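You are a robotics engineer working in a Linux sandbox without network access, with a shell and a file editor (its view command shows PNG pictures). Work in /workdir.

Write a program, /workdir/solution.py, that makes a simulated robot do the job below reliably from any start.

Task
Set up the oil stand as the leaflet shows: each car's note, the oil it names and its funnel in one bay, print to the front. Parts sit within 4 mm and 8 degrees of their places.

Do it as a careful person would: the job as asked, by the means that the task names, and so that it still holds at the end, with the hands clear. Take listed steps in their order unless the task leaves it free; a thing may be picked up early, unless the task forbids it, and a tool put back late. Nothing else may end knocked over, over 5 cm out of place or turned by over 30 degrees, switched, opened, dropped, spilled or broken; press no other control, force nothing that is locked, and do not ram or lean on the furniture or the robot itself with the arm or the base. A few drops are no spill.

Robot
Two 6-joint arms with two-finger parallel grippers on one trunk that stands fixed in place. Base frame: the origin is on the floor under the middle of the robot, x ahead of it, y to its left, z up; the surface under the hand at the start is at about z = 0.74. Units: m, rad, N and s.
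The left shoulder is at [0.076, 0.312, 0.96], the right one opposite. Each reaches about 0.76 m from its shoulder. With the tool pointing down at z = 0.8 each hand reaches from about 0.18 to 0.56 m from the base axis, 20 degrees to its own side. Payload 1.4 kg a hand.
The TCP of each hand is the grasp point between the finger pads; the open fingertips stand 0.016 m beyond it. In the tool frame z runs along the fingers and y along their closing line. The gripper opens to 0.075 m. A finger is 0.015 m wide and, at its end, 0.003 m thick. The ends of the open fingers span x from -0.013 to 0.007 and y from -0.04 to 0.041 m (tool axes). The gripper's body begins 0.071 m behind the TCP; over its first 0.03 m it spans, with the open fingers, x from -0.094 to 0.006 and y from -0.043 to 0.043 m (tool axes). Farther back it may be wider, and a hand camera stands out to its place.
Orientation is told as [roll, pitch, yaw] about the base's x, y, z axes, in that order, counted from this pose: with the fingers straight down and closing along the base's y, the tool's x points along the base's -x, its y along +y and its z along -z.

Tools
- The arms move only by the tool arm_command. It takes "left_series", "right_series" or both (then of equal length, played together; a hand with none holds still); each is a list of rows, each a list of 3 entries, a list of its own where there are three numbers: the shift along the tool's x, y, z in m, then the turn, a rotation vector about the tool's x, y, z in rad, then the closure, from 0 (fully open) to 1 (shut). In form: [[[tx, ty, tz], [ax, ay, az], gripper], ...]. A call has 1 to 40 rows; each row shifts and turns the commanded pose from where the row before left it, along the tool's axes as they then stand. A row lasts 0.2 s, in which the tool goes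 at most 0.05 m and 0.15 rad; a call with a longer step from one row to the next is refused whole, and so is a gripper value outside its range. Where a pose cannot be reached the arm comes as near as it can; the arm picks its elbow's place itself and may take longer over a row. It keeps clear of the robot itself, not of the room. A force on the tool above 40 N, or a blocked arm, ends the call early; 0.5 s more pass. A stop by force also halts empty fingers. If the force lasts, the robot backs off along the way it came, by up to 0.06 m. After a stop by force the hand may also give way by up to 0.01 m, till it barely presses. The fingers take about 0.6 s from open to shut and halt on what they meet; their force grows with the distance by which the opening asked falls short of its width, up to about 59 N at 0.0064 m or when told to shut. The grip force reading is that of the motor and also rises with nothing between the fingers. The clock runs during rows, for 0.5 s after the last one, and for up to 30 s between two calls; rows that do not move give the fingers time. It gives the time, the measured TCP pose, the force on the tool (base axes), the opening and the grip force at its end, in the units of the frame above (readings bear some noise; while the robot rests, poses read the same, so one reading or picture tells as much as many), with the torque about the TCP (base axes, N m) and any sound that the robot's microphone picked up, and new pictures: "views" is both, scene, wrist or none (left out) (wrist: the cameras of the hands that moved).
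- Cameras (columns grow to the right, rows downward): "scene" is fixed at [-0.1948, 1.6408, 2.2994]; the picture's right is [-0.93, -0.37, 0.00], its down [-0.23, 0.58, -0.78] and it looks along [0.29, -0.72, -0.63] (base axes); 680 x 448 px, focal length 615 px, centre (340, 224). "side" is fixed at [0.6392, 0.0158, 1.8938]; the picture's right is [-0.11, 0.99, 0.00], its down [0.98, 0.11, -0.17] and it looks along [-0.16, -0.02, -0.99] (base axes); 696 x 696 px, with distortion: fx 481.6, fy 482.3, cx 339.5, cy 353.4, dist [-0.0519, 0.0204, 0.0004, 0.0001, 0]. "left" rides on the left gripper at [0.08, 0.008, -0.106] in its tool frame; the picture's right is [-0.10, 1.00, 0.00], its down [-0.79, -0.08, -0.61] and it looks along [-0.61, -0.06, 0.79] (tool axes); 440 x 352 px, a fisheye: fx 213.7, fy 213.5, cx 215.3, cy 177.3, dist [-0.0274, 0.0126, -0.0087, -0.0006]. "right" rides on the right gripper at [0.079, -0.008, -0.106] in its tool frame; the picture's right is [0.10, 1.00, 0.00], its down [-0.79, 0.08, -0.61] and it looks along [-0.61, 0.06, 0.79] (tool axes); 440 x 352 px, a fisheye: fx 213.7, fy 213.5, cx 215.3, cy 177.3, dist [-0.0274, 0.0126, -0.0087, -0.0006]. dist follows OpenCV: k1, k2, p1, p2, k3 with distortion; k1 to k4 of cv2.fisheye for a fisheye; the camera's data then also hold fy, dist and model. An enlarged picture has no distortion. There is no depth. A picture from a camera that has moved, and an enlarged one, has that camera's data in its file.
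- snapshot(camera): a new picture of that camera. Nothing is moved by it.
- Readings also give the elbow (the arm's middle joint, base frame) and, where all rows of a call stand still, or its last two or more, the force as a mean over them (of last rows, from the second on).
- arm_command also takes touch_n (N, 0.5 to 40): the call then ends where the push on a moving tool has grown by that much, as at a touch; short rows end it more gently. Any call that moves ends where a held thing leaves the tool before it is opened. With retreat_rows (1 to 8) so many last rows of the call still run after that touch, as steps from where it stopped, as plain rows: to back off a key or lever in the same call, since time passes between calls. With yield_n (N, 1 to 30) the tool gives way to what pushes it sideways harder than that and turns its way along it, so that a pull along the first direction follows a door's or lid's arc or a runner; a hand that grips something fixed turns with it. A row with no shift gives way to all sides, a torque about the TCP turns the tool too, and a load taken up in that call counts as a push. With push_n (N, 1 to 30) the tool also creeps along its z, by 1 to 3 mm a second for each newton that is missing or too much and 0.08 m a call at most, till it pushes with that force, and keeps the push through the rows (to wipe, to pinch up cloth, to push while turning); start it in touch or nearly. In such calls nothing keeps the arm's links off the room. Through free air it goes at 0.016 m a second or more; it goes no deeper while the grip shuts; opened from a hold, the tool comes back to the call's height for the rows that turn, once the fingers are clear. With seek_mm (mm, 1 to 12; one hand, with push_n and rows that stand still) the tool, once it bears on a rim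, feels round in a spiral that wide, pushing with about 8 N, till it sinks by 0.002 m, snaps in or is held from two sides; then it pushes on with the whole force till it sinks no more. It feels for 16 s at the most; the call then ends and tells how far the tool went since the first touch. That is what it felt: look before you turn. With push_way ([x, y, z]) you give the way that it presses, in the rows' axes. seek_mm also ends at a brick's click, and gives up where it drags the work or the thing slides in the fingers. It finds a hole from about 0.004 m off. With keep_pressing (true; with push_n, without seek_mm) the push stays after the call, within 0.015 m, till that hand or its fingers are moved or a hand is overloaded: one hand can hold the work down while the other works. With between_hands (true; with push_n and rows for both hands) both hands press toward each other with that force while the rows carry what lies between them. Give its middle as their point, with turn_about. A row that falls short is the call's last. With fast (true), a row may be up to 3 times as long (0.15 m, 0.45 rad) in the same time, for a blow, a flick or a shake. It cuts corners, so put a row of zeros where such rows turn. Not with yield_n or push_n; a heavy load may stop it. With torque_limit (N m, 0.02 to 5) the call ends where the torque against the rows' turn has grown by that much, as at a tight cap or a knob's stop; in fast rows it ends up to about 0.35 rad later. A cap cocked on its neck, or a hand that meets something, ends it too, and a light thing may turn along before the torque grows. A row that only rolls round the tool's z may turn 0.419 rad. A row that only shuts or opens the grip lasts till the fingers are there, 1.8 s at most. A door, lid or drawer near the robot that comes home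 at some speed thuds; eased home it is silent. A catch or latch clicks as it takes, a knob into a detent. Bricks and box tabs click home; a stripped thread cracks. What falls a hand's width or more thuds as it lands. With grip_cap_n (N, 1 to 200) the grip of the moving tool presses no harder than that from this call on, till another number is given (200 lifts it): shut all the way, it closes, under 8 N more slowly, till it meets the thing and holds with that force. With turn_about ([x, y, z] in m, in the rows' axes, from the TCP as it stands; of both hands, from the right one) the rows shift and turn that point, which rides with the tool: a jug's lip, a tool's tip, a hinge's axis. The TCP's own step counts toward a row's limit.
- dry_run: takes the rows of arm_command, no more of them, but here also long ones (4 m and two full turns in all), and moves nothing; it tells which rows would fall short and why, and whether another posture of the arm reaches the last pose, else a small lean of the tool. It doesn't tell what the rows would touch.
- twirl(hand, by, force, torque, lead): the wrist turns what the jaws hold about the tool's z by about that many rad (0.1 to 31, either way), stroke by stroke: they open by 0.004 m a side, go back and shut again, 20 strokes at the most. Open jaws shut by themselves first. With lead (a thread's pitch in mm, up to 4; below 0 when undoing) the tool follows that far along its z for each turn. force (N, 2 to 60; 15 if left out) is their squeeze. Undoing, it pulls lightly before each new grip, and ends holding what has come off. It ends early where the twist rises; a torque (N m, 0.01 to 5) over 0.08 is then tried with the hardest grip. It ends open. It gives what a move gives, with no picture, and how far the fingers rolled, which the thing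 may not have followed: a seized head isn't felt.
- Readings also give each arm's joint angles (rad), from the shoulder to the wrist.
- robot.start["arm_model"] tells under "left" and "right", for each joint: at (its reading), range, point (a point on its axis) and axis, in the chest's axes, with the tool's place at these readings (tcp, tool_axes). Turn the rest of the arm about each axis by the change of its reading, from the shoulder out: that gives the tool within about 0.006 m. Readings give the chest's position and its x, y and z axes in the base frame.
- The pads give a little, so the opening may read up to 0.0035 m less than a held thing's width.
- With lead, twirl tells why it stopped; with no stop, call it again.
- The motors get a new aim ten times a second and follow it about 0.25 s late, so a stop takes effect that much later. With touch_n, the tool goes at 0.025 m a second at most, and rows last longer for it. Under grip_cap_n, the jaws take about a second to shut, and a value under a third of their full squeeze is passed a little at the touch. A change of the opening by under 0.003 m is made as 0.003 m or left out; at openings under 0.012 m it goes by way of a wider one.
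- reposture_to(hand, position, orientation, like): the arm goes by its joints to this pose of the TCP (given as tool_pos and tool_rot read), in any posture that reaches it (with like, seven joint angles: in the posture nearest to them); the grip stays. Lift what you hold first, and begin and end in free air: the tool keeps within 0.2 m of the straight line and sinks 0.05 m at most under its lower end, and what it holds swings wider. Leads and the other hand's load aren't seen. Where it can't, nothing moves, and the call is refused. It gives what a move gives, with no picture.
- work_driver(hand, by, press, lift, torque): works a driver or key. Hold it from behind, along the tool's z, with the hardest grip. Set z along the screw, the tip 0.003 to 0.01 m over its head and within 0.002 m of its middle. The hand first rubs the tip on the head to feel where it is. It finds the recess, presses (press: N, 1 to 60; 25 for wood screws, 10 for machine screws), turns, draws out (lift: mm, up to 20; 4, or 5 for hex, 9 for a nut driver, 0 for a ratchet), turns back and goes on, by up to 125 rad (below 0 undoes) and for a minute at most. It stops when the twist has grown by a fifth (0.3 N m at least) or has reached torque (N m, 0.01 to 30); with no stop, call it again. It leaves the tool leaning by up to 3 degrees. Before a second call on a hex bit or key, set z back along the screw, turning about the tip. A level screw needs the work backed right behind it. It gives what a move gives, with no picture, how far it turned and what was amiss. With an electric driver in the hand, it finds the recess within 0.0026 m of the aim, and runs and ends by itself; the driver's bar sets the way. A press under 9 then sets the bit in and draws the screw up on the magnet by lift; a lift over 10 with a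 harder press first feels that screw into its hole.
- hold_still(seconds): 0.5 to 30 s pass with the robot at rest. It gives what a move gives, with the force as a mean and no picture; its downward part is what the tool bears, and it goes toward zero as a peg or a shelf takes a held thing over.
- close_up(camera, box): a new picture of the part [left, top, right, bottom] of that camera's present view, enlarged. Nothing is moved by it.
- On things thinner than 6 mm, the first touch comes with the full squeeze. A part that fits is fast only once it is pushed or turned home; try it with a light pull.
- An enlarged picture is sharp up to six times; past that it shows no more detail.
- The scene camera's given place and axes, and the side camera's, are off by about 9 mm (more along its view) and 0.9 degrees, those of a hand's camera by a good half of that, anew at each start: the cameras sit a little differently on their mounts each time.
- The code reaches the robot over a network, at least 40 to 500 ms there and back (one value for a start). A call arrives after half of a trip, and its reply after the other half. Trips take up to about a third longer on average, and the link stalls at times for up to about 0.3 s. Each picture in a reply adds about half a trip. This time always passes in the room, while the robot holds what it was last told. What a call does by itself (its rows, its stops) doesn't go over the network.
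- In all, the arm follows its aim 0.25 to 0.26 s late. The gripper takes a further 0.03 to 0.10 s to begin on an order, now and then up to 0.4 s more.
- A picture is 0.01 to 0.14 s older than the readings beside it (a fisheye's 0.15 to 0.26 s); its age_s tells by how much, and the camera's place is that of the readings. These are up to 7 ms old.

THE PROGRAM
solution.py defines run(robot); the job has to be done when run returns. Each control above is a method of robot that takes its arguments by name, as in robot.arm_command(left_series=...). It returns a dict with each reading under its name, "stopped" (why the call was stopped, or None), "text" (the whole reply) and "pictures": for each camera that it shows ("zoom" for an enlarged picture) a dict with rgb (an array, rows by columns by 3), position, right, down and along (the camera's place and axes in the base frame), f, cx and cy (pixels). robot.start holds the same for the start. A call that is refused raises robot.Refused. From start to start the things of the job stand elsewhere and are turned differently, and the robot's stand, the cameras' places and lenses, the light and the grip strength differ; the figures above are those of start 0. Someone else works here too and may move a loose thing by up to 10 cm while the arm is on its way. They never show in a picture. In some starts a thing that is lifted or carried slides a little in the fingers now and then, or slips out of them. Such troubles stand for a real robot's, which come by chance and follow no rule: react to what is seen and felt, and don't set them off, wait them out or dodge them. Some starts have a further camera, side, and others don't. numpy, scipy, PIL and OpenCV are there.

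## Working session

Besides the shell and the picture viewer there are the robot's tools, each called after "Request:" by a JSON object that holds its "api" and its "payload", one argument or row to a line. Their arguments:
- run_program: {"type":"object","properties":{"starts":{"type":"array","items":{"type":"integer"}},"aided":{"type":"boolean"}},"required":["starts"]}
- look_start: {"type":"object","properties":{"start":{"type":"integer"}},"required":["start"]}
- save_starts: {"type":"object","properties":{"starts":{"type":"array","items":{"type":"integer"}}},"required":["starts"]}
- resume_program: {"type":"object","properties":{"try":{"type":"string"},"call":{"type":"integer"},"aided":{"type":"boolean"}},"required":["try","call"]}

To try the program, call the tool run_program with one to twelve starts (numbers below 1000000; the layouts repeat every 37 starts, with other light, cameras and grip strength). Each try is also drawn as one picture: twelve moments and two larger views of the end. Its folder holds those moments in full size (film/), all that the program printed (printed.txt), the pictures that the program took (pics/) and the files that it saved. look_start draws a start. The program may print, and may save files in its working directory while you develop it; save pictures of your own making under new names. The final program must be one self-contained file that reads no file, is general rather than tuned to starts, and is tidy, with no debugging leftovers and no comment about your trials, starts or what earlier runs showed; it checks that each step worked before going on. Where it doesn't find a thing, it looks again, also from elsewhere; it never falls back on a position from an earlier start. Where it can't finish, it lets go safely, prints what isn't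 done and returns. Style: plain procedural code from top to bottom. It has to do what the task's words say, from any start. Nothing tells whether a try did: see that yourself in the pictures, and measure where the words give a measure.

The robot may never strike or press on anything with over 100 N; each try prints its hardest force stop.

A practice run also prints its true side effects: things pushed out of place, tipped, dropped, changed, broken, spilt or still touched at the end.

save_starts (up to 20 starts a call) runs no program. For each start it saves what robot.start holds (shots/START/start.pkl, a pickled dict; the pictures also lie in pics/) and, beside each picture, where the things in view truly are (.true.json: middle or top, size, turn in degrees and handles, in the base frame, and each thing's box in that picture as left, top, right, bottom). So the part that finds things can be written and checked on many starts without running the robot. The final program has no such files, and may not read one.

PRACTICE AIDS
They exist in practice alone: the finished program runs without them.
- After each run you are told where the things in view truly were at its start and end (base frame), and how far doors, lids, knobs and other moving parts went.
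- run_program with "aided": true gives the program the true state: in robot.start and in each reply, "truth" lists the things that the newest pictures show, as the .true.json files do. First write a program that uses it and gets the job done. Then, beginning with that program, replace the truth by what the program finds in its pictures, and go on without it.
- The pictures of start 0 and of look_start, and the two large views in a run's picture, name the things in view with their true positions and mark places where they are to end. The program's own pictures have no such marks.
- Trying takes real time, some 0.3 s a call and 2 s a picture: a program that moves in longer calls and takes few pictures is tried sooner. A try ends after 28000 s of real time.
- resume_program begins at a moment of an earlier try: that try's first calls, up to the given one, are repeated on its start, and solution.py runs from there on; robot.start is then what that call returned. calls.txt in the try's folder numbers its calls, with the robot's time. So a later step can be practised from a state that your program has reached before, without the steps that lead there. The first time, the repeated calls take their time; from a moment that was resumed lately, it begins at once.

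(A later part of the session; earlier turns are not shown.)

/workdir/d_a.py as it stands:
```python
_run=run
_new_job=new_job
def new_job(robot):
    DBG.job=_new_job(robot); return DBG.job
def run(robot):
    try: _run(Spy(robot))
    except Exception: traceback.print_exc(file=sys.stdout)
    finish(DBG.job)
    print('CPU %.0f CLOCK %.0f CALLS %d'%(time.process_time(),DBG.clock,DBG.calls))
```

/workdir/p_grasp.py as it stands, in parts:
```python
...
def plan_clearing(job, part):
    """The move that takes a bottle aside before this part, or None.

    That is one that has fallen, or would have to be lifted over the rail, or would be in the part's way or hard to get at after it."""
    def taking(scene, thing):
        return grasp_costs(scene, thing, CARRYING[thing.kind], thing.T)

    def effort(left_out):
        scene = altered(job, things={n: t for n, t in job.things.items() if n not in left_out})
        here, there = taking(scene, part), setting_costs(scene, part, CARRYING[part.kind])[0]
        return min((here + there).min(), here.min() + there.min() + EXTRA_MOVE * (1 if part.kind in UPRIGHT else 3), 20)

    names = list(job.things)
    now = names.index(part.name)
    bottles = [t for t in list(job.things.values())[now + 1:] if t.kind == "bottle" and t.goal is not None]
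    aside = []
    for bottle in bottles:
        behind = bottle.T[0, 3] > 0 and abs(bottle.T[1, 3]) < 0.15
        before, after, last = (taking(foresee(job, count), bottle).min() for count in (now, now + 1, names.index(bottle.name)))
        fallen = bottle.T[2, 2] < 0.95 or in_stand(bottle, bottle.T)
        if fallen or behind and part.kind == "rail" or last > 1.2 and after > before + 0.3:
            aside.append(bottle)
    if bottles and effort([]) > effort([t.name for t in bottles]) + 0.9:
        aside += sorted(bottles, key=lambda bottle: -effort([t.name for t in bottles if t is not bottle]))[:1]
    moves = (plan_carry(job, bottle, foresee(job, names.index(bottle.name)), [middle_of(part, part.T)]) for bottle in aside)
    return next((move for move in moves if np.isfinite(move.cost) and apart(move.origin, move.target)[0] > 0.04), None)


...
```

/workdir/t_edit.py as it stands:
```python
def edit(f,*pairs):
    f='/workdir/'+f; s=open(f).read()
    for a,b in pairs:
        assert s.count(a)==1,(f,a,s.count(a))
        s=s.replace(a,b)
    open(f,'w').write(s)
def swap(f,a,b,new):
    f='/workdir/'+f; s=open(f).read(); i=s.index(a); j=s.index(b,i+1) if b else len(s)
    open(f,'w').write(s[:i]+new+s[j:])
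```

```bash
cd /workdir; cat p_plan.py; cat p_move.py
```

```text
# ---------------------------------------------------------------- room and routes

FAR, CARRY_HEIGHT = 0.03, 0.035
JOINT_WEIGHTS = vec(1, 1, 0.8, 0.5, 0.4, 0.3)
SURROUNDINGS = neighbours() + [(np.eye(4), STAND["solids"])]
CROSSBEAM = np.array([solid(25, 0, 798, 862, 141, 420), solid(-50, 0, 862, 1800, 45, 45, 45)])
UNSEEN = np.eye(4), np.array([solid(0, 0, 0, 150, 300, 450)])
LINK_BALLS = {2: vec(*[(0, 0, z, 52) for z in range(0, 220, 40)]) * MM,
              3: vec((0, -18, 0, 42), (0, 18, 0, 42), (0, 0, -35, 36)) * MM,
              4: vec(*[(x, 0, 0, 38) for x in (-42, -14, 14, 42)]) * MM}


def gaps(bodies, balls):
    """How far each ball (middle, radius) is from the nearest body, up to FAR."""
    flat = balls.reshape(-1, 4)
    gap = np.full(len(flat), FAR)
    for T, solids in bodies:
        p, reach = apply(inv(T), flat[:, :3]), flat[:, 3] + FAR
        near = np.arange(len(flat))
        for i in (2, 0, 1):
            low, high = (solids[:, i] - solids[:, 3 + i]).min(), (solids[:, i] + solids[:, 3 + i]).max()
            near = near[np.abs(p[near, i] - (low + high) / 2) < (high - low) / 2 + reach[near]]
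        dx, dy, dz = np.moveaxis(np.abs(p[near, None] - solids[:, :3]) - solids[:, 3:6] + solids[:, 6:] * (1, 1, 0), -1, 0)
        across = corner_gap(dx, dy) - solids[:, 6]
        gap[near] = np.minimum(gap[near], corner_gap(across, dz).min(1) - flat[near, 3])
    return gap.reshape(balls.shape[:-1])


def corner_gap(a, b):
    return np.hypot(np.maximum(a, 0), np.maximum(b, 0)) + np.minimum(np.maximum(a, b), 0)


def carried(T, balls):
    points = apply(T, balls[:, :3])
    return np.concatenate([points, np.broadcast_to(balls[:, 3:], points.shape[:-1] + (1,))], -1)


def skin_balls(thing, T=np.eye(4)):
    return np.insert(apply(T, thing.form["skin"]), 3, 0.0, axis=-1)


def arm_balls(arm, q, own):
    """The balls of the arm's links, the forearm's first, and then those given in the tool's frame."""
    frames = arm.bias @ base_of(arm.model) @ np.array(joint_frames(arm.hand, q + arm.model[6:12]))
    return np.concatenate([carried(frames[k], balls) for k, balls in LINK_BALLS.items()]
                          + [carried(frames[6] @ step(arm.model[12:]), own)], -2)


def own_balls(arm):
    balls = hand_balls(arm.width)
    return np.vstack([balls, skin_balls(arm.held, arm.held.in_hand)]) if arm.held else balls


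def room(arm, q, bodies, own):
    """The arm's clearances in each posture: from each of the bodies, and of the hand from its own forearm."""
    balls = arm_balls(arm, q, own)
    outlying = np.flatnonzero(np.hypot(own[:, 0], own[:, 1]) > 0.055) - len(own)
    fore, hand = balls[..., None, :len(LINK_BALLS[2]), :], balls[..., outlying, None, :]
    to_self = np.linalg.norm(fore[..., :3] - hand[..., :3], axis=-1) - fore[..., 3] - hand[..., 3] + 0.02
    return np.stack([gaps([body], balls).min(-1) for body in bodies] + [to_self.min((-1, -2), initial=FAR)], -1)


def bodies_of(job, *left_out):
    names = [t.name for t in left_out if t]
    return [(t.T, t.form["solids"]) for t in job.things.values() if t.T is not None and t.name not in names]


def trunk_pose(job):
    """The robot's base frame. The fingertips' readings tell it best."""
    offsets = [seen[:3, 3] - forward(arm.hand, q)[:3, 3] for arm in job.arms.values() for q, seen, _ in arm.sightings[:8]]
    return shift(np.mean(offsets, 0) if offsets else -AHEAD)


def scenery(job, *left_out):
    return SURROUNDINGS + [(job.trunk, CROSSBEAM)] + bodies_of(job, *left_out)


def other_arm(job, arm):
    return next(other for other in job.arms.values() if other is not arm)


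def as_solids(balls):
    return balls[:, (0, 1, 2, 3, 3, 3, 3)]


def arm_body(arm, margin=0.0, sinking=0.0):
    """An arm as a body, with a margin all round and room to sink."""
    balls = arm_balls(arm, arm.q, hand_balls(arm.width))
    return np.eye(4), as_solids(balls[balls[:, 3] > 0.011] + (0, 0, 0, margin)) + sinking / 2 * vec(0, 0, -1, 0, 0, 1, 0)


def obstacles(job, arm, sinking=0.0):
    return scenery(job, arm.held) + [arm_body(other_arm(job, arm), 0.03, sinking)] + ([UNSEEN] if job.searching else [])


def between(a, b, grain=0.025):
    return np.linspace(a, b, 2 + int(np.abs(b - a).max() / grain))


def fall_risk(arm, q):
    """How badly a held bottle would fall in these postures: the worse the higher it is, the more it slants and
    the nearer it is to the end of the free bench."""
    T = tool_at(arm, q) @ arm.held.in_hand
    aside = sum(~on_bench(T[:, :3, 3], margin) for margin in (0, 0.05, 0.1))
    return np.abs(T[:, 2, 3] - CARRY_HEIGHT) / 0.025 + np.hypot(T[:, 2, 0], T[:, 2, 1]) / 0.08 + aside


def shortest_chain(cost, last):
    before, chain = dijkstra(cost, indices=last, return_predecessors=True)[1], [0]
    while chain[-1] != last and before[0] >= 0:
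        chain.append(before[chain[-1]])
    return chain


def cheapest_way(arm, way, tools, free, tries, caution=lambda arm, q: np.zeros(len(q))):
    """A chain of postures with the ends of this one, which may lead through any of the tool poses; or None.

    The cheapest chain is checked; a spot that is not free makes all ways near it dearer."""
    q, slack = joints_for(arm, tools)
    nodes = np.vstack([way, q[slack > 0.05][free(q[slack > 0.05])][:400]])
    length, risk = np.linalg.norm((nodes[:, None] - nodes) * JOINT_WEIGHTS, axis=-1), caution(arm, nodes)
    rate = 1 + (risk + risk[:, None]) / 2
    cost, checked, chain = (length + 0.12) * rate, np.zeros(length.shape, bool), range(len(way))
    for _ in range(tries):
        unchecked = [(i, j) for i, j in zip(chain, chain[1:]) if not checked[i, j]]
        if not unchecked:
            break
        for i, j in unchecked:
            q = between(nodes[i], nodes[j])
            bad, checked[i, j], checked[j, i] = q[~free(q)], True, True
            cost[i, j] = cost[j, i] = 0 if len(bad) else (length[i, j] + 0.12) * (1 + caution(arm, q).mean())
            if len(bad):
                far = np.linalg.norm((nodes - bad[len(bad) // 2]) * JOINT_WEIGHTS, axis=1)
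                cost += 0.15 * rate * np.exp((length - far - far[:, None]) / 0.03) * ~checked
                break
        chain = shortest_chain(cost, len(way) - 1)
    chain = shortest_chain(cost * checked, len(way) - 1)
    return nodes[chain] if len(chain) > 1 else None


def detours(arm, ends, count, scatter):
    """Tool poses away from two postures, and random ones between and above them."""
    away = [shift(d * way) @ T for T in tool_at(arm, ends) for d in (0.02, 0.04, 0.07, 0.11)
            for way in (Z, -T[:3, 2], unit(Z - T[:3, 2]), unit(Z - 2 * X))]
    line = tool_at(arm, ends[0] + np.clip(RANDOM.uniform(-0.3, 1.3, (count, 1)), 0, 1) * (ends[1] - ends[0]))
    noise = RANDOM.normal(size=(count, 6)) * vec(0.07, 0.07, 0.06, 0.25, 0.25, 0.35) * RANDOM.uniform(0.2, scatter, (count, 1))
    tools = pose(spin(noise[:, 3:])[:, :3, :3] @ line[:, :3, :3], line[:, :3, 3] + noise[:, :3] + (-0.02, 0, 0.08))
    return np.concatenate([away, tools])


def level_detours(arm, way, count, scatter):
    """Random tool poses along a chain of postures, in which the held thing slants less or not at all and is mostly lower."""
    line = np.vstack([between(a, b) for a, b in zip(way, way[1:])])
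    T = tool_at(arm, line[RANDOM.integers(len(line), size=count)]) @ arm.held.in_hand
    noise = RANDOM.normal(size=(count, 6)) * vec(0.07, 0.07, 0.03, 0.015, 0.015, 0.45) * scatter
    foot = T[:, :3, 3] + noise[:, :3]
    foot[:, 2] = np.maximum(foot[:, 2] * RANDOM.uniform(1 - scatter, 1, count), CARRY_HEIGHT)
    righting = spin(np.cross(T[:, :3, 2], Z) * np.minimum(RANDOM.uniform(0, 2, (count, 1)), 1))
    return shift(foot) @ righting @ pose(T[:, :3, :3]) @ spin(noise[:, 3:]) @ inv(arm.held.in_hand)


def route(job, arm, goal):
    """Postures up to the goal, to each of which the arm can go straight by its joints, or None.

    A bottle is kept as low and as upright as the room allows."""
    bodies, own = obstacles(job, arm), own_balls(arm)
    ends = np.array([arm.q, goal])
    end_tools, end_room = tool_at(arm, ends), room(arm, ends, bodies, own)
    up = arm.held.in_hand[:3, 2] if arm.held and arm.held.kind in UPRIGHT else None

    def free(q):
        tools = tool_at(arm, q)
        far, angle = apart(tools[:, None, None], end_tools[:, None])
        needed = np.minimum(end_room + 0.3 * far, 0) + 0.7 * np.maximum(end_room, 0) - 0.001 + 0.06 * far + 0.006 * angle
        ok = (room(arm, q, bodies, own) > np.minimum(needed.min(1), 0.02)).all(1)
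        return ok if up is None else ok & (tools[:, 2, :3] @ up > min(0.85, (end_tools[:, 2, :3] @ up).min() - 0.1))

    way = ends if free(between(*ends)).all() else None
    careful = arm.held and arm.held.kind == "bottle" and end_tools[1, 2, :3] @ up > 0.95
    if careful:
        way = cheapest_way(arm, ends, detours(arm, ends, 1500, 1.3), free, 200, fall_risk)
    for count, scatter in ((400, 1.0), (1500, 1.3), (2500, 1.8)):
        if way is None:
            way = cheapest_way(arm, ends, detours(arm, ends, count, scatter), free, count // 8)
    if way is None:
        return None
    for scatter in (1.2, 0.8, 0.5, 0.25) if careful else ():
        way = cheapest_way(arm, way, level_detours(arm, way, 900, scatter), free, 100, fall_risk)
    return list(way[1:])


def in_view(pic, cameras, points):
    """For cameras like the picture's at these poses: how well each point would show, from 0 to 1."""
    v = apply(inv(cameras), points)
    inner = cv2.erode(pic.free, np.ones((15, 15), np.uint8), borderValue=0)
    return sample(inner, to_pixels(pic, v)) * np.minimum(0.2 / np.linalg.norm(v, axis=-1), 1)


def hidden_from(eyes, points, bodies):
    """For each eye, which of the points the bodies hide from it."""
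    return blocked(np.tile(points, (len(eyes), 1)), np.repeat(eyes, len(points), 0), bodies).reshape(len(eyes), len(points))


def viewpoints(job, arm, points, screens, earlier, toward):
    """Postures, the best first, that show the points and the stand, and from other sides than earlier pictures.

    The points may be wanted from the side that they look toward."""
    eyes = points[RANDOM.integers(len(points), size=8000)] + RANDOM.normal(size=(8000, 3)) * (0.13, 0.13, 0)
    eyes[:, 2] = RANDOM.uniform(0.15, 0.42, 8000)
    facing = spin(RANDOM.normal(size=(8000, 3)) * (0.5, 0.5, 0)) @ turn(Z, RANDOM.uniform(-np.pi, np.pi, 8000))
    q, slack = joints_for(arm, shift(eyes) @ facing @ pose(DOWN) @ shift(-arm.mount[:3, 3]))
    q = q[slack > 0.12]
    cameras = tool_at(arm, q) @ arm.mount
    ways = unit(cameras[:, None, :3, 3] - points)
    worth = in_view(arm.pic, cameras, points) * np.clip(2 * ways[..., 2], 0, 1) * np.exp(2 * ways @ toward)
    for pic in earlier:
        alike = np.exp(3 * ((ways * unit(pic.T[:3, 3] - points)).sum(-1) - 1))
        worth *= 1 - (0.3 + 0.7 * alike) * in_view(pic, pic.T, points)
    score = worth.mean(1) * (0.15 + (in_view(arm.pic, cameras, STAND["marks"][::4, :3]) > 0).mean(1) ** 2)
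    for seen in arm.sightings[-8:]:
        score *= 1 - 0.5 * np.exp(-((q - seen[0]) ** 2).sum(1) / 0.7)
    score *= np.exp(-0.06 * np.abs(q - arm.q).sum(1))
    best = np.argsort(-score)[:600]
    bodies = obstacles(job, arm, 0.11 if other_arm(job, arm).held else 0)
    best = best[room(arm, q[best], bodies, own_balls(arm)).min(1) > 0.025][:80]
    shown = (worth[best] * ~hidden_from(cameras[best, :3, 3], points, screens)).sum(1) / (worth[best].sum(1) + 1e-9)
    return q[best[np.argsort(-score[best] * shown ** 2)]]


# ---------------------------------------------------------------- moving and looking

PLAY, STIFFNESS = np.radians((0.2, 0.3, 0.2, 0.12, 0.22, 0.2)), vec(80, 80, 80, 10, 10, 10)
WEIGHT = {"tray": 1.6, "rail": 1.3, "funnel": 0.2, "bottle": 2.6, "note": 0.1}


class Setback(Exception):
    """A step did not work."""


def insist(action, *arguments):
    """Do something, and after a setback once or twice more."""
    for _ in range(2):
        try:
            return action(*arguments)
        except Setback as setback:
            print(setback)
    return action(*arguments)


def aimed_joints(arm):
    return inverse(arm.hand, arm.aim)[0]


def timed(arm, q, pace):
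    """Tool poses, one for each row, along a close chain of postures, starting and ending gently."""
    T = forward(arm.hand, q)
    far, angle = apart(T[:-1], T[1:])
    length = np.r_[0, np.cumsum(np.maximum.reduce([far / 0.045, angle / 0.14, np.abs(np.diff(q, axis=0)).max(1) / 0.16]))]
    t = np.linspace(0, 1, int(1.5 * length[-1] / pace) + 3)[1:]
    return forward(arm.hand, np.array([np.interp(t * t * (3 - 2 * t) * length[-1], length, joint) for joint in q.T]).T)


def send(job, arm, poses, **options):
    """Command the tool through these poses, as the robot reckons them. It takes rows to four decimals."""
    for i in range(0, len(poses), 40):
        aim, rows = arm.aim, []
        for T in poses[i:i + 40]:
            d = unstep(inv(aim) @ T).round(4)
            aim = aim @ step(d)
            rows.append([d[:3].tolist(), d[3:].tolist(), arm.closure])
        try:
            reply = job.robot.arm_command(**{arm.hand + "_series": rows}, **options)
        except job.robot.Refused as refusal:
            raise Setback(f"the {arm.hand} arm refused a move: {refusal}") from refusal
        arm.aim, arm.q, arm.width = aim, read_joints(reply, arm.hand), reply[arm.hand + "_gripper_width"]
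        if arm.held:
            arm.held.T = tool_at(arm, arm.q) @ arm.held.in_hand
        if reply["stopped"] or "out of reach" in reply["text"]:
            arm.aim = read_pose(reply, arm.hand)
            raise Setback(f"the {arm.hand} arm ended early: {reply['stopped'] or 'out of reach'}")
    return reply


def give(arm, q):
    """How far the joints give under the held thing's weight."""
    if not arm.held:
        return 0.0
    frames = joint_frames(arm.hand, q + arm.model[6:12])
    middle = middle_of(arm.held, frames[6] @ arm.held.in_hand)
    levers = [np.cross(F[:, :3, axis], middle - F[:, :3, 3])[:, 2] for F, axis in zip(frames, (2, 1, 1, 1, 0, 2))]
    return -WEIGHT[arm.held.kind] * np.array(levers).T / STIFFNESS


def follow(job, arm, chains, pace, touching=False):
    """Go along close chains of postures. Each joint is led by its load, its friction's play and the sag seen so far."""
    aim, poses = aimed_joints(arm), []
    for chain in chains:
        lead = arm.sag - give(arm, chain) + PLAY * np.clip(np.gradient(chain, axis=0) * len(chain) / 0.002, -1, 1)
        aims = np.vstack([aim, np.clip(chain + lead, LOW, HIGH)[1:]])
        poses.append(timed(arm, aims, pace))
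        aim = aims[-1]
    send(job, arm, np.concatenate(poses))
    if not touching:
        arm.sag = np.clip(arm.sag + 0.7 * (chain[-1] - arm.q + aim - (chain + lead)[-1]), -0.06, 0.06)


def swing(job, arm, postures):
    """Go straight by the joints from one posture to the next."""
    follow(job, arm, [between(a, b) for a, b in zip([arm.q, *postures], postures)], 0.6 if arm.held else 1.0)
    arm.bias = np.eye(4)


def travel(job, arm, goal):
    """Go to a posture by a free route, if need be through the room that is left to a thing that has not been found."""
    postures = route(job, arm, goal) or route(altered(job, searching=False), arm, goal)
    if postures is None:
        raise Setback(f"no free way for the {arm.hand} arm")
    swing(job, arm, postures)


def parked_joints(arm):
    return vec(0.95 * SIDE[arm.hand], -0.2, 1.75, 1.4, 0, 0)


def is_parked(arm):
    return np.abs(arm.q - parked_joints(arm)).max() < 0.05


def park(job, arm):
    if not is_parked(arm) and not arm.held:
        travel(job, arm, parked_joints(arm))


def nearest_joints(arm, T):
    """Readings for tool poses. Where a joint is at its end, the foot of the held thing is still kept in its place."""
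    foot, aim = arm.held.in_hand if arm.held else np.eye(4), T
    for _ in range(4):
        q = np.clip(joints_for(arm, aim)[0], LOW + 0.015, HIGH - 0.015)
        aim = shift((T @ foot - tool_at(arm, q) @ foot)[..., :3, 3]) @ aim
    return q


def glide(job, arm, *stops, pace=0.35, touching=False):
    """Go in straight lines through true poses of the tool."""
    chains, t = [], np.linspace(0, 1, 12)[:, None]
    for here, stop in zip([tool_at(arm, arm.q), *stops], stops):
        turning = (here @ spin(t * rotvec(inv(here) @ stop)))[:, :3, :3]
        chains.append(nearest_joints(arm, pose(turning, here[:3, 3] * (1 - t) + stop[:3, 3] * t)))
    follow(job, arm, chains, pace, touching)


def settle(job, arm, tool, way, points, tolerance):
    """Bring the tool to rest at a true pose, as judged at some points that belong to it.

    Each try comes in along the same way, so that the joints' friction acts alike in all of them."""
    goal = nearest_joints(arm, tool)
    back = nearest_joints(arm, shift(-0.008 * way) @ tool) - goal
    back += PLAY * np.sign(back)
    for _ in range(4):
        follow(job, arm, [between(arm.q, goal + back), between(goal + back, goal)], 0.35)
        miss = apply(tool_at(arm, arm.q) @ inv(tool_at(arm, goal)), points) - points
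        if np.linalg.norm(miss * (1, 1, 0.5), axis=1).max() < tolerance:
            break


def look(job, arm):
    """Take a picture with the hand's camera, and learn from it where the hand truly is."""
    pic = new_picture(send(job, arm, [arm.aim], views="wrist")["pictures"][arm.hand])
    pic.hand, pic.q, pic.seen = arm.hand, arm.q, None
    place_picture(arm, pic, modelled(arm.hand, arm.model, arm.q))
    if len(arm.mounts) < 4 and not arm.held:
        fit_mount(arm, pic)
        place_picture(arm, pic, pic.tool)
    arm.pic = pic = blot(pic, [apply(pic.tool, points) for points in hand_hulls(arm.width)])
    sight_stand(arm, pic, bodies_of(job))
    job.trunk = trunk_pose(job)
    place_picture(arm, pic, best_tool(arm, pic))
    arm.bias = pic.tool @ inv(modelled(arm.hand, arm.model, arm.q))
    if arm.held:
        arm.held.T = pic.tool @ arm.held.in_hand
    return pic


def look_at(job, arm, points, earlier, thing=None, toward=0 * Z):
    """Take a picture of the points, which may lie on a thing, from a new side. Gives a list of it, or an empty one."""
    other = other_arm(job, arm)
    try:
        park(job, other)
        for q in viewpoints(job, arm, points, scenery(job, thing) + [arm_body(other)], earlier, toward)[:5]:
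            postures = route(job, arm, q)
            if postures:
                swing(job, arm, postures)
                return [look(job, arm)]
        park(job, arm)
    except Setback as setback:
        print(setback)
    return []


def rise(job, arm):
    """From wherever the hand starts, go up clear of the bench and out to its side."""
    above, slack = inverse(arm.hand, shift(max(1.0 - arm.aim[2, 3], 0) * Z) @ arm.aim)
    swing(job, arm, [above if slack > 0 else arm.q - vec(0, 0.45, 0, 0, 0, 0), parked_joints(arm)])


def find_stand(job, arm):
    """Look ahead, and then to either side, until the hand's camera has seen the stand and the fingers."""
    side = SIDE[arm.hand]
    for x, y, lean in ((0.33, 0.1, 0.15), (0.3, 0.2, 0.3), (0.36, 0.0, 0.2), (0.27, 0.08, 0.0)):
        view = shift(vec(x, y * side, 1.02)) @ turn(Z, -0.3 * side) @ turn(Y, -lean - 0.15) @ pose(DOWN)
        swing(job, arm, [inverse(arm.hand, view)[0]])
        pic = look(job, arm)
        if arm.sightings and arm.mounts:
            return pic
    raise Setback(f"the {arm.hand} hand does not find the stand")
```

```bash
cd /workdir; cat > t4e.py <<'E'
from t_edit import *
edit('p_grasp.py',('''    That is one that has fallen, or would have to be lifted over the rail, or would be in the part's way or hard to get at after it."""''',
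'''    That is one that has fallen, or would have to be lifted over the rail, or would be in the part's way
    or hard to get at after it."""'''))
E
python t4e.py; ./mk sol d_base.py d_a.py d_drop3.py; ps aux | grep t_run | head
```

```text
agent    14209  0.0  0.0   4320  2668 ?        S    07:07   0:00 grep t_run
```

Request:
{"api": "run_program", "payload": {
  "starts": [302,69,14,2],
  "aided": true
}}

```text
start 302: the program ran to its end; ended at 3018 s after 619 calls; force stops 0; side effects: stand bottle blue on the floor; picture: runs/044_start302/film.png
truly, at the start (base frame, m): drip tray middle [0.41, 0.113, 0.749], turned -89.0 degrees; funnel rail middle [0.32, 0.067, 0.746], turned -87.0 degrees; orange oil note middle [0.51, 0.265, 0.768], turned -90.0 degrees; small grey oil bottle middle [0.668, 0.08, 0.813], turned -47.0 degrees; small orange funnel middle [0.545, -0.182, 0.76], turned 33.0 degrees; blue oil note middle [0.468, 0.265, 0.768], turned -90.0 degrees; small blue oil bottle middle [0.658, 0.255, 0.813], turned 36.0 degrees; small blue funnel middle [0.63, -0.182, 0.76], turned 33.0 degrees; green oil note middle [0.552, 0.265, 0.768], turned -90.0 degrees; small green oil bottle middle [0.74, -0.279, 0.813], turned -49.0 degrees; small green funnel middle [0.45, -0.182, 0.76], turned 147.0 degrees; measuring glass middle [0.32, -0.396, 0.782], turned -90.0 degrees; measuring glass middle [0.385, -0.396, 0.782], turned -90.0 degrees; measuring glass middle [0.32, -0.328, 0.782], turned -90.0 degrees; measuring glass middle [0.385, -0.328, 0.782], turned -90.0 degrees; yellow timer middle [0.383, -0.515, 0.766], turned -90.0 degrees
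truly, at the end (base frame, m): drip tray middle [0.586, 0.049, 0.759], turned -90.0 degrees; funnel rail middle [0.585, 0.05, 0.854], turned -90.0 degrees; orange oil note middle [0.508, 0.265, 0.768], turned -90.0 degrees; small grey oil bottle middle [0.622, 0.258, 0.813], turned -61.0 degrees; small orange funnel middle [0.585, 0.123, 0.845], turned -90.0 degrees; blue oil note middle [0.466, 0.264, 0.768], turned -90.0 degrees; small blue oil bottle middle [0.341, 0.593, 0.021], turned -15.0 degrees; small blue funnel middle [0.586, 0.044, 0.845], turned -88.0 degrees; green oil note middle [0.55, 0.265, 0.768], turned -90.0 degrees; small green oil bottle middle [0.74, -0.279, 0.813], turned -49.0 degrees; small green funnel middle [0.585, -0.033, 0.845], turned -89.0 degrees; measuring glass middle [0.32, -0.396, 0.782], turned -90.0 degrees; measuring glass middle [0.32, -0.328, 0.782], turned -90.0 degrees; dial thermometer middle [0.387, -0.609, 0.791], turned -90.0 degrees; measuring glass middle [0.385, -0.396, 0.782], turned -90.0 degrees; yellow timer middle [0.383, -0.515, 0.766], turned -90.0 degrees
] r [ -4.1  15.2 -88.5] true [-194.5  543.  -719. ] yaw -15 tilt 90
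582  2685 find      blue bottle   m 0.13/0.18/303 at [-14.6  78.8  84.4] r [ 11.3   8.5 -53.2] true [-194.5  543.  -719. ] yaw -15 tilt 90
584  2702 find      blue bottle   m 0.22/0.25/257 at [-21.8  84.5  82.1] r [  5.1  10.1 -21.4] true [-194.5  543.  -719. ] yaw -15 tilt 90
586  2720 find      blue bottle   m 0.22/0.25/257 at [-21.8  84.5  82.1] r [  5.1  10.1 -21.4] true [-194.5  543.  -719. ] yaw -15 tilt 90
588  2738 find      blue bottle   m 0.22/0.25/257 at [-21.8  84.5  82.1] r [  5.1  10.1 -21.4] true [-194.5  543.  -719. ] yaw -15 tilt 90
590  2762 find      blue bottle   m 0.22/0.25/257 at [-21.8  84.5  82.1] r [  5.1  10.1 -21.4] true [-194.5  543.  -719. ] yaw -15 tilt 90
592  2782 find      blue bottle   m 0.16/0.19/338 at [-21.7  84.2  81.8] r [  4.3  10.  -22. ] true [-194.5  543.  -719. ] yaw -15 tilt 90
594  2805 find      blue bottle   m 0.16/0.19/338 at [-21.7  84.2  81.8] r [  4.3  10.  -22. ] true [-194.5  543.  -719. ] yaw -15 tilt 90
SETBACK call 597 the blue bottle is not to be found
599  2839 find      blue bottle   m 0.11/0.20/55 at [-20.7  85.5  88.4] r [  4.2  10.8 -24. ] true [-194.5  543.  -719. ] yaw -15 tilt 90
602  2852 find      blue bottle   m 0.22/0.22/140 at [-12.6  81.8  84. ] r [   7.2   10.  -146.2] true [-194.5  543.  -719. ] yaw -15 tilt 90
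604  2865 find      blue bottle   m 0.19/0.19/172 at [-9.2 83.2 85.5] r [  2.6  -1.9 147.4] true [-194.5  543.  -719. ] yaw -15 tilt 90
606  2880 find      blue bottle   m 0.18/0.18/164 at [-12.2  80.4  84.8] r [   6.     7.5 -148.3] true [-194.5  543.  -719. ] yaw -15 tilt 90
608  2896 find      blue bottle   m 0.20/0.20/268 at [-19.   80.5  83.4] r [  6.2  12.  -24.3] true [-194.5  543.  -719. ] yaw -15 tilt 90
610  2914 find      blue bottle   m 0.19/0.21/244 at [-18.8  83.3  84.4] r [  7.   12.4 -24.4] true [-194.5  543.  -719. ] yaw -15 tilt 90
612  2935 find      blue bottle   m 0.19/0.21/244 at [-18.8  83.3  84.4] r [  7.   12.4 -24.4] true [-194.5  543.  -719. ] yaw -15 tilt 90
614  2956 find      blue bottle   m 0.19/0.21/244 at [-18.8  83.3  84.4] r [  7.   12.4 -24.4] true [-194.5  543.  -719. ] yaw -15 tilt 90
616  2983 find      blue bottle   m 0.19/0.21/244 at [-18.8  83.3  84.4] r [  7.   12.4 -24.4] true [-194.5  543.  -719. ] yaw -15 tilt 90
SETBACK call 618 the blue bottle is not to be found
Not done: blue bottle, green bottle, orange note, blue note, green note
CPU 1437 CLOCK 3018 CALLS 619

start 69: the program ran to its end; ended at 1338 s after 367 calls; force stops 0; side effects: none; picture: runs/044_start69/film.png
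truly, at the start (base frame, m): drip tray middle [0.393, 0.02, 0.749], turned -92.0 degrees; funnel rail middle [0.311, -0.005, 0.746], turned -98.0 degrees; orange oil note middle [0.51, 0.265, 0.768], turned -90.0 degrees; small grey oil bottle middle [0.388, 0.24, 0.813], turned -134.0 degrees; small orange funnel middle [0.545, -0.182, 0.76], turned 33.0 degrees; blue oil note middle [0.468, 0.265, 0.768], turned -90.0 degrees; small blue oil bottle middle [0.67, 0.062, 0.813], turned -116.0 degrees; small blue funnel middle [0.63, -0.182, 0.76], turned 33.0 degrees; green oil note middle [0.552, 0.265, 0.768], turned -90.0 degrees; small green oil bottle middle [0.711, -0.315, 0.813], turned -139.0 degrees; small green funnel middle [0.45, -0.182, 0.76], turned 147.0 degrees; measuring glass middle [0.32, -0.328, 0.782], turned -90.0 degrees; measuring glass middle [0.385, -0.328, 0.782], turned -90.0 degrees; spray bottle middle [0.609, 0.62, 1.083], turned -70.0 degrees; orange flow cup middle [0.459, -0.328, 0.771], turned -90.0 degrees; measuring glass middle [0.32, -0.396, 0.782], turned -90.0 degrees
truly, at the end (base frame, m): drip tray middle [0.586, 0.049, 0.759], turned -90.0 degrees; funnel rail middle [0.585, 0.05, 0.854], turned -90.0 degrees; orange oil note middle [0.51, 0.265, 0.768], turned -90.0 degrees; small grey oil bottle middle [0.388, 0.24, 0.813], turned -134.0 degrees; small orange funnel middle [0.585, 0.123, 0.845], turned -88.0 degrees; blue oil note middle [0.468, 0.265, 0.768], turned -90.0 degrees; small blue oil bottle middle [0.393, 0.123, 0.813], turned -89.0 degrees; small blue funnel middle [0.695, -0.152, 0.753], turned 45.0 degrees; green oil note middle [0.552, 0.265, 0.768], turned -90.0 degrees; small green oil bottle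 middle [0.347, 0.036, 0.813], turned 30.0 degrees; small green funnel middle [0.45, -0.182, 0.76], turned 147.0 degrees; measuring glass middle [0.32, -0.396, 0.782], turned -90.0 degrees; measuring glass middle [0.32, -0.328, 0.782], turned -90.0 degrees; dial thermometer middle [0.387, -0.609, 0.791], turned -90.0 degrees; measuring glass middle [0.385, -0.396, 0.782], turned -90.0 degrees; yellow timer middle [0.383, -0.515, 0.766], turned -90.0 degrees
    -0.    -0.  -150. ]
338  1163 find      blue funnel   m 0.00/0.00/0 at [ 160.5 -202.7   15.3] r [90.4 -2.5 86.8] true [ 159.5 -202.    13. ] yaw 45 tilt 81
340  1184 find      blue funnel   m 0.59/0.59/85 at [ 161.2 -202.2   11.7] r [90.2 -1.6 87. ] true [ 159.5 -202.    13. ] yaw 45 tilt 81
342  1188 find      blue funnel   m 0.69/0.69/205 at [ 160.5 -202.3   12.8] r [90.2 -3.4 86.2] true [ 159.5 -202.    13. ] yaw 45 tilt 81
345  1200 find      blue funnel   m 0.67/0.67/311 at [ 160.6 -202.6   13.1] r [90.4 -3.2 86.5] true [ 159.5 -202.    13. ] yaw 45 tilt 81
348  1213 find      blue funnel   m 0.75/0.75/289 at [ 161.3 -201.6   12.4] r [90.9 -2.2 86.6] true [ 159.5 -202.    13. ] yaw 45 tilt 81
350  1216 find      blue funnel   m 0.78/0.78/274 at [ 161.7 -201.4   11.8] r [91.3 -2.2 87. ] true [ 159.5 -202.    13. ] yaw 45 tilt 81
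352  1236 find      blue funnel   m 0.62/0.62/351 at [ 157.6 -205.3   20.9] r [ -42.3   86.9 -102.6] true [ 159.5 -202.    13. ] yaw 45 tilt 81
354  1254 find      blue funnel   m 0.61/0.61/351 at [ 158.  -205.4   20.9] r [ -42.6   86.6 -102.3] true [ 159.5 -202.    13. ] yaw 45 tilt 81
356  1274 find      blue funnel   m 0.61/0.61/351 at [ 158.  -205.4   20.9] r [ -42.6   86.6 -102.3] true [ 159.5 -202.    13. ] yaw 45 tilt 81
SETBACK call 356 the blue funnel could not be set
PLAN call 356 blue funnel set w56 cost inf left yaw 45 lean -75 y -9 to [  49.5    0.    33.    -0.    -0.  -150. ]
356  1274 find      blue funnel   m 0.00/0.00/0 at [ 160.  -201.8   18.7] r [ -73.1   79.1 -125.4] true [ 159.5 -202.    13. ] yaw 45 tilt 81
358  1303 find      blue funnel   m 0.61/0.61/109 at [ 159.4 -203.6   20.9] r [ -73.    79.9 -124.7] true [ 159.5 -202.    13. ] yaw 45 tilt 81
360  1309 find      blue funnel   m 0.64/0.64/216 at [ 160.5 -202.9   19.8] r [ -72.9   79.2 -124.9] true [ 159.5 -202.    13. ] yaw 45 tilt 81
362  1315 find      blue funnel   m 0.62/0.62/327 at [ 160.3 -202.8   19.9] r [ -72.8   79.1 -125.4] true [ 159.5 -202.    13. ] yaw 45 tilt 81
364  1321 find      blue funnel   m 0.62/0.62/327 at [ 160.3 -202.8   19.9] r [ -72.8   79.1 -125.4] true [ 159.5 -202.    13. ] yaw 45 tilt 81
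366  1330 find      blue funnel   m 0.62/0.62/327 at [ 160.3 -202.8   19.9] r [ -72.8   79.1 -125.4] true [ 159.5 -202.    13. ] yaw 45 tilt 81
SETBACK call 366 the blue funnel could not be set
Not done: blue funnel, green funnel, grey bottle, blue bottle, green bottle, orange note, blue note, green note
CPU 458 CLOCK 1338 CALLS 367

start 14: the program ran to its end; ended at 1839 s after 588 calls; force stops 0; side effects: none; picture: runs/044_start14/film.png
truly, at the start (base frame, m): drip tray middle [0.371, 0.032, 0.749], turned -94.0 degrees; funnel rail middle [0.28, 0.033, 0.746], turned -100.0 degrees; orange oil note middle [0.46, 0.215, 0.768], turned -90.0 degrees; small grey oil bottle middle [0.603, -0.029, 0.813], turned -156.0 degrees; small orange funnel middle [0.495, -0.232, 0.76], turned 33.0 degrees; blue oil note middle [0.418, 0.215, 0.768], turned -90.0 degrees; small blue oil bottle middle [0.624, 0.086, 0.813], turned -116.0 degrees; small blue funnel middle [0.58, -0.232, 0.76], turned 33.0 degrees; green oil note middle [0.502, 0.215, 0.768], turned -90.0 degrees; small green oil bottle middle [0.596, -0.375, 0.813], turned -106.0 degrees; small green funnel middle [0.4, -0.232, 0.76], turned 147.0 degrees; measuring glass middle [0.27, -0.446, 0.782], turned -90.0 degrees; measuring glass middle [0.335, -0.446, 0.782], turned -90.0 degrees; measuring glass middle [0.27, -0.378, 0.782], turned -90.0 degrees; measuring glass middle [0.335, -0.378, 0.782], turned -90.0 degrees; green flow cup middle [0.409, -0.446, 0.771], turned -90.0 degrees
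truly, at the end (base frame, m): drip tray middle [0.534, 0.0, 0.759], turned -90.0 degrees; funnel rail middle [0.535, 0.0, 0.854], turned -90.0 degrees; orange oil note middle [0.423, 0.078, 0.774], turned -90.0 degrees; small grey oil bottle middle [0.474, 0.077, 0.823], turned -88.0 degrees; small orange funnel middle [0.535, 0.072, 0.845], turned -89.0 degrees; blue oil note middle [0.423, 0.0, 0.774], turned -90.0 degrees; small blue oil bottle middle [0.475, -0.001, 0.823], turned -91.0 degrees; small blue funnel middle [0.535, -0.006, 0.845], turned -88.0 degrees; green oil note middle [0.423, -0.079, 0.774], turned -90.0 degrees; small green oil bottle middle [0.475, -0.077, 0.823], turned -90.0 degrees; small green funnel middle [0.535, -0.083, 0.845], turned -91.0 degrees; measuring glass middle [0.27, -0.446, 0.782], turned -90.0 degrees; measuring glass middle [0.27, -0.378, 0.782], turned -90.0 degrees; measuring glass middle [0.335, -0.446, 0.782], turned -90.0 degrees; measuring glass middle [0.335, -0.378, 0.782], turned -90.0 degrees; yellow timer middle [0.333, -0.565, 0.766], turned -90.0 degrees
truly, parts that move: spray bottle trigger turns from 0 (shut) to 20 (open) degrees: -0 at the start, -0 to -0 on the way, -0 at the end
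 -83.   60. ] yaw -91 tilt 11
563  1764 watched   green note    m 0.84/0.84/144 at [-64.2 -81.9  59. ] r [-10.4  -7.   -1. ] d [-2.8 -0.4  1.  -0.3 -1.5  0.7] stand 0.65 true [-64.5 -83.   60. ] yaw -91 tilt 11
567  1772 hover     green note    miss [ 0.8 -0.3  0.4] [-0.   0.3  0.1] w 1.4 F [-0.1  0.7  1.2] g 29
568  1774 down 1    green note    miss [ 0.5 -0.1  3.3] [ 0.1 -0.1  0.1] w 1.4 F [-0.1  1.1  0.4] g 29
569  1778 bottom    green note    miss [ 0.4 -0.9  0.4] [-0.2 -0.3 -0.4] w 1.4 F [-1.1  0.8  1.1] g 29
570  1779 in hand   green note    m 0.00/0.00/0 at [-62.4 -78.4  34.1] r [-0.2 -6.7 -0.4] d [ 0.  0.  0.  0.  0. -0.] stand 0.64 true [-62.5 -79.   35. ] yaw -90 tilt 6
571  1780 watched   green note    m 0.19/0.52/58 at [-62.3 -82.1  31.7] r [-7.4 -6.7 -0.7] d [ 1.7 -0.1  3.4 -0.  -7.2 -0.1] stand 0.64 true [-62.5 -79.   35. ] yaw -90 tilt 6
576  1786 find      green note    m 0.51/0.51/128 at [-62.7 -78.3  34.1] r [-0.1 -5.5  0. ] true [-62.5 -79.   34. ] yaw -90 tilt 6
582  1811 find      orange funnel m 0.67/0.84/82 at [ 48.8  72.8 106.1] r [-0.4  0.1 -0.5] true [ 49.5  72.  105. ] yaw -89 tilt 1
584  1820 find      orange funnel m 0.61/0.75/143 at [ 48.9  72.9 105.6] r [-0.5  0.6  1.4] true [ 49.5  72.  105. ] yaw -89 tilt 1
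584  1820 find      blue funnel   m 0.35/0.73/45 at [ 50.7  -5.  104. ] r [-0.  -0.   0.3] true [ 49.5  -6.  105. ] yaw -88 tilt 0
587  1833 find      blue funnel   m 0.66/0.83/94 at [ 51.   -6.  104.5] r [-0.9 -0.   0.9] true [ 49.5  -6.  105. ] yaw -88 tilt 0
587  1833 find      green funnel  m 0.83/0.85/113 at [ 49.1 -83.2 104.3] r [ 0.6  0.7 -1.2] true [ 49.5 -83.  105. ] yaw -91 tilt 1
587  1833 find      grey bottle   m 0.42/0.49/277 at [-10.9  78.   84. ] r [ 0.4 -1.   2.7] true [-11.5  77.   83. ] yaw -88 tilt 0
587  1833 find      blue bottle   m 0.52/0.65/229 at [-10.7  -0.6  84.2] r [-0.4 -0.8 -3. ] true [-10.5  -1.   83. ] yaw -91 tilt 0
587  1833 find      green bottle  m 0.46/0.58/264 at [-10.1 -77.   84. ] r [-0.2 -1.  -1.2] true [-10.5 -77.   83. ] yaw -90 tilt 0
587  1833 find      orange note   m 0.36/0.78/123 at [-64.2  78.4  32.7] r [-0.  -6.5  0. ] true [-62.5  78.   34. ] yaw -90 tilt 6
587  1833 find      blue note     m 0.40/0.65/123 at [-63.5   0.4  33.1] r [-0.1  2.3  0.2] true [-62.5   0.   34. ] yaw -90 tilt 6
587  1833 find      green note    m 0.67/0.67/122 at [-63.5 -77.1  33.5] r [-0.3 -6.4  0.3] true [-62.5 -79.   34. ] yaw -90 tilt 6
The oil stand is set up.
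CPU 472 CLOCK 1839 CALLS 588

start 2: the program ran to its end; ended at 1835 s after 589 calls; force stops 0; side effects: none; picture: runs/044_start2/film.png
truly, at the start (base frame, m): drip tray middle [0.35, 0.108, 0.749], turned -80.0 degrees; funnel rail middle [0.263, -0.059, 0.746], turned -92.0 degrees; orange oil note middle [0.46, 0.215, 0.768], turned -90.0 degrees; small grey oil bottle middle [0.613, -0.103, 0.813], turned 12.0 degrees; small orange funnel middle [0.495, -0.232, 0.76], turned 33.0 degrees; blue oil note middle [0.418, 0.215, 0.768], turned -90.0 degrees; small blue oil bottle middle [0.609, 0.01, 0.813], turned -99.0 degrees; small blue funnel middle [0.58, -0.232, 0.76], turned 33.0 degrees; green oil note middle [0.502, 0.215, 0.768], turned -90.0 degrees; small green oil bottle middle [0.706, -0.282, 0.813], turned -22.0 degrees; small green funnel middle [0.4, -0.232, 0.76], turned 147.0 degrees; measuring glass middle [0.27, -0.446, 0.782], turned -90.0 degrees; measuring glass middle [0.335, -0.446, 0.782], turned -90.0 degrees; measuring glass middle [0.27, -0.378, 0.782], turned -90.0 degrees; measuring glass middle [0.335, -0.378, 0.782], turned -90.0 degrees; yellow timer middle [0.333, -0.565, 0.766], turned -90.0 degrees
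truly, at the end (base frame, m): drip tray middle [0.536, -0.001, 0.759], turned -90.0 degrees; funnel rail middle [0.535, 0.0, 0.854], turned -90.0 degrees; orange oil note middle [0.423, 0.079, 0.774], turned -90.0 degrees; small grey oil bottle middle [0.475, 0.077, 0.823], turned -91.0 degrees; small orange funnel middle [0.535, 0.073, 0.845], turned -93.0 degrees; blue oil note middle [0.423, 0.0, 0.774], turned -90.0 degrees; small blue oil bottle middle [0.476, -0.001, 0.823], turned -91.0 degrees; small blue funnel middle [0.535, -0.005, 0.845], turned -89.0 degrees; green oil note middle [0.423, -0.079, 0.774], turned -90.0 degrees; small green oil bottle middle [0.476, -0.077, 0.823], turned -89.0 degrees; small green funnel middle [0.535, -0.083, 0.845], turned -91.0 degrees; measuring glass middle [0.27, -0.446, 0.782], turned -90.0 degrees; measuring glass middle [0.27, -0.378, 0.782], turned -90.0 degrees; measuring glass middle [0.335, -0.446, 0.782], turned -90.0 degrees; dial thermometer middle [0.337, -0.659, 0.791], turned -90.0 degrees; yellow timer middle [0.333, -0.565, 0.766], turned -90.0 degrees
truly, parts that move: spray bottle trigger turns from 0 (shut) to 20 (open) degrees: -0 at the start, -0 to -0 on the way, -0 at the end
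  1736 in hand   green note    m 0.00/0.00/0 at [-62.8 -78.5  35. ] r [-0.4 -6.8 -0. ] d [ 0. -0.  0. -0.  0.  0.] stand 0.62 true [-62.5 -78.   34. ] yaw -90 tilt 7
561  1737 watched   green note    m 0.20/0.56/60 at [-62.7 -78.5  35.4] r [-1.2 -6.8 -0.3] d [ 0.2  0.2 -0.5  0.1 -0.7  0.3] stand 0.62 true [-62.5 -78.   34. ] yaw -90 tilt 7
566  1743 find      green note    m 0.73/0.73/112 at [-62.5 -77.9  34.7] r [-0.1 -5.5  0.3] true [-62.5 -79.   34. ] yaw -90 tilt 6
572  1767 find      orange funnel m 0.36/0.64/111 at [ 49.6  75.  102.7] r [ 2.1  1.5 -2.5] true [ 49.5  73.  105. ] yaw -93 tilt 1
572  1767 find      blue funnel   m 0.37/0.73/145 at [ 49.4  -5.8 104. ] r [-0.9  1.3  0.8] true [ 49.5  -5.  105. ] yaw -89 tilt 1
572  1767 find      green funnel  m 0.70/0.84/174 at [ 50.1 -83.6 104. ] r [-0.4 -0.2 -0.8] true [ 49.5 -83.  105. ] yaw -91 tilt 0
572  1767 find      grey bottle   m 0.54/0.54/142 at [-6.5 77.2 80.6] r [-0.8 -3.3 -9.5] true [-10.5  77.   83. ] yaw -91 tilt 0
574  1776 find      grey bottle   m 0.39/0.43/415 at [-10.   77.6  83.6] r [ 0.  -0.9 -3.1] true [-10.5  77.   83. ] yaw -91 tilt 0
574  1776 find      blue bottle   m 0.47/0.48/239 at [-12.1  -1.   82.2] r [-0.6  1.7  3.1] true [-9.5 -1.  83. ] yaw -91 tilt 0
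574  1776 find      green bottle  m 0.54/0.57/188 at [ -9.2 -77.2  82.9] r [ 0.2 -1.7 -0. ] true [ -9.5 -77.   83. ] yaw -89 tilt 0
574  1776 find      orange note   m 0.12/0.52/84 at [-64.6  78.3  34.2] r [-0.  -6.9  0.2] true [-62.5  79.   34. ] yaw -90 tilt 6
576  1781 find      orange note   m 0.23/0.69/170 at [-63.2  78.8  30.8] r [ 0.   2.7 -0.1] true [-62.5  79.   34. ] yaw -90 tilt 6
579  1792 find      orange note   m 0.37/0.61/227 at [-64.6  78.8  34.4] r [ 0.  -0.   0.3] true [-62.5  79.   34. ] yaw -90 tilt 6
579  1792 find      blue note     m 0.00/0.56/73 at [-64.2   0.1  41.7] r [-0.6 -5.8  2.5] true [-62.5   0.   34. ] yaw -90 tilt 6
582  1802 find      blue note     m 0.10/0.66/203 at [-63.6   0.6  33.3] r [-0.   2.4 -0.2] true [-62.5   0.   34. ] yaw -90 tilt 6
585  1813 find      blue note     m 0.43/0.52/214 at [-63.8  -0.2  36.1] r [ 0.1 -6.   0. ] true [-62.5   0.   34. ] yaw -90 tilt 6
585  1813 find      green note    m 0.53/0.70/147 at [-63.3 -80.   44.5] r [ 2.  -7.5  1.7] true [-62.5 -79.   34. ] yaw -90 tilt 6
588  1827 find      green note    m 0.64/0.67/122 at [-61.5 -78.7  33.6] r [ 0.3 -4.7 -0.5] true [-62.5 -79.   34. ] yaw -90 tilt 6
The oil stand is set up.
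CPU 397 CLOCK 1835 CALLS 589
```

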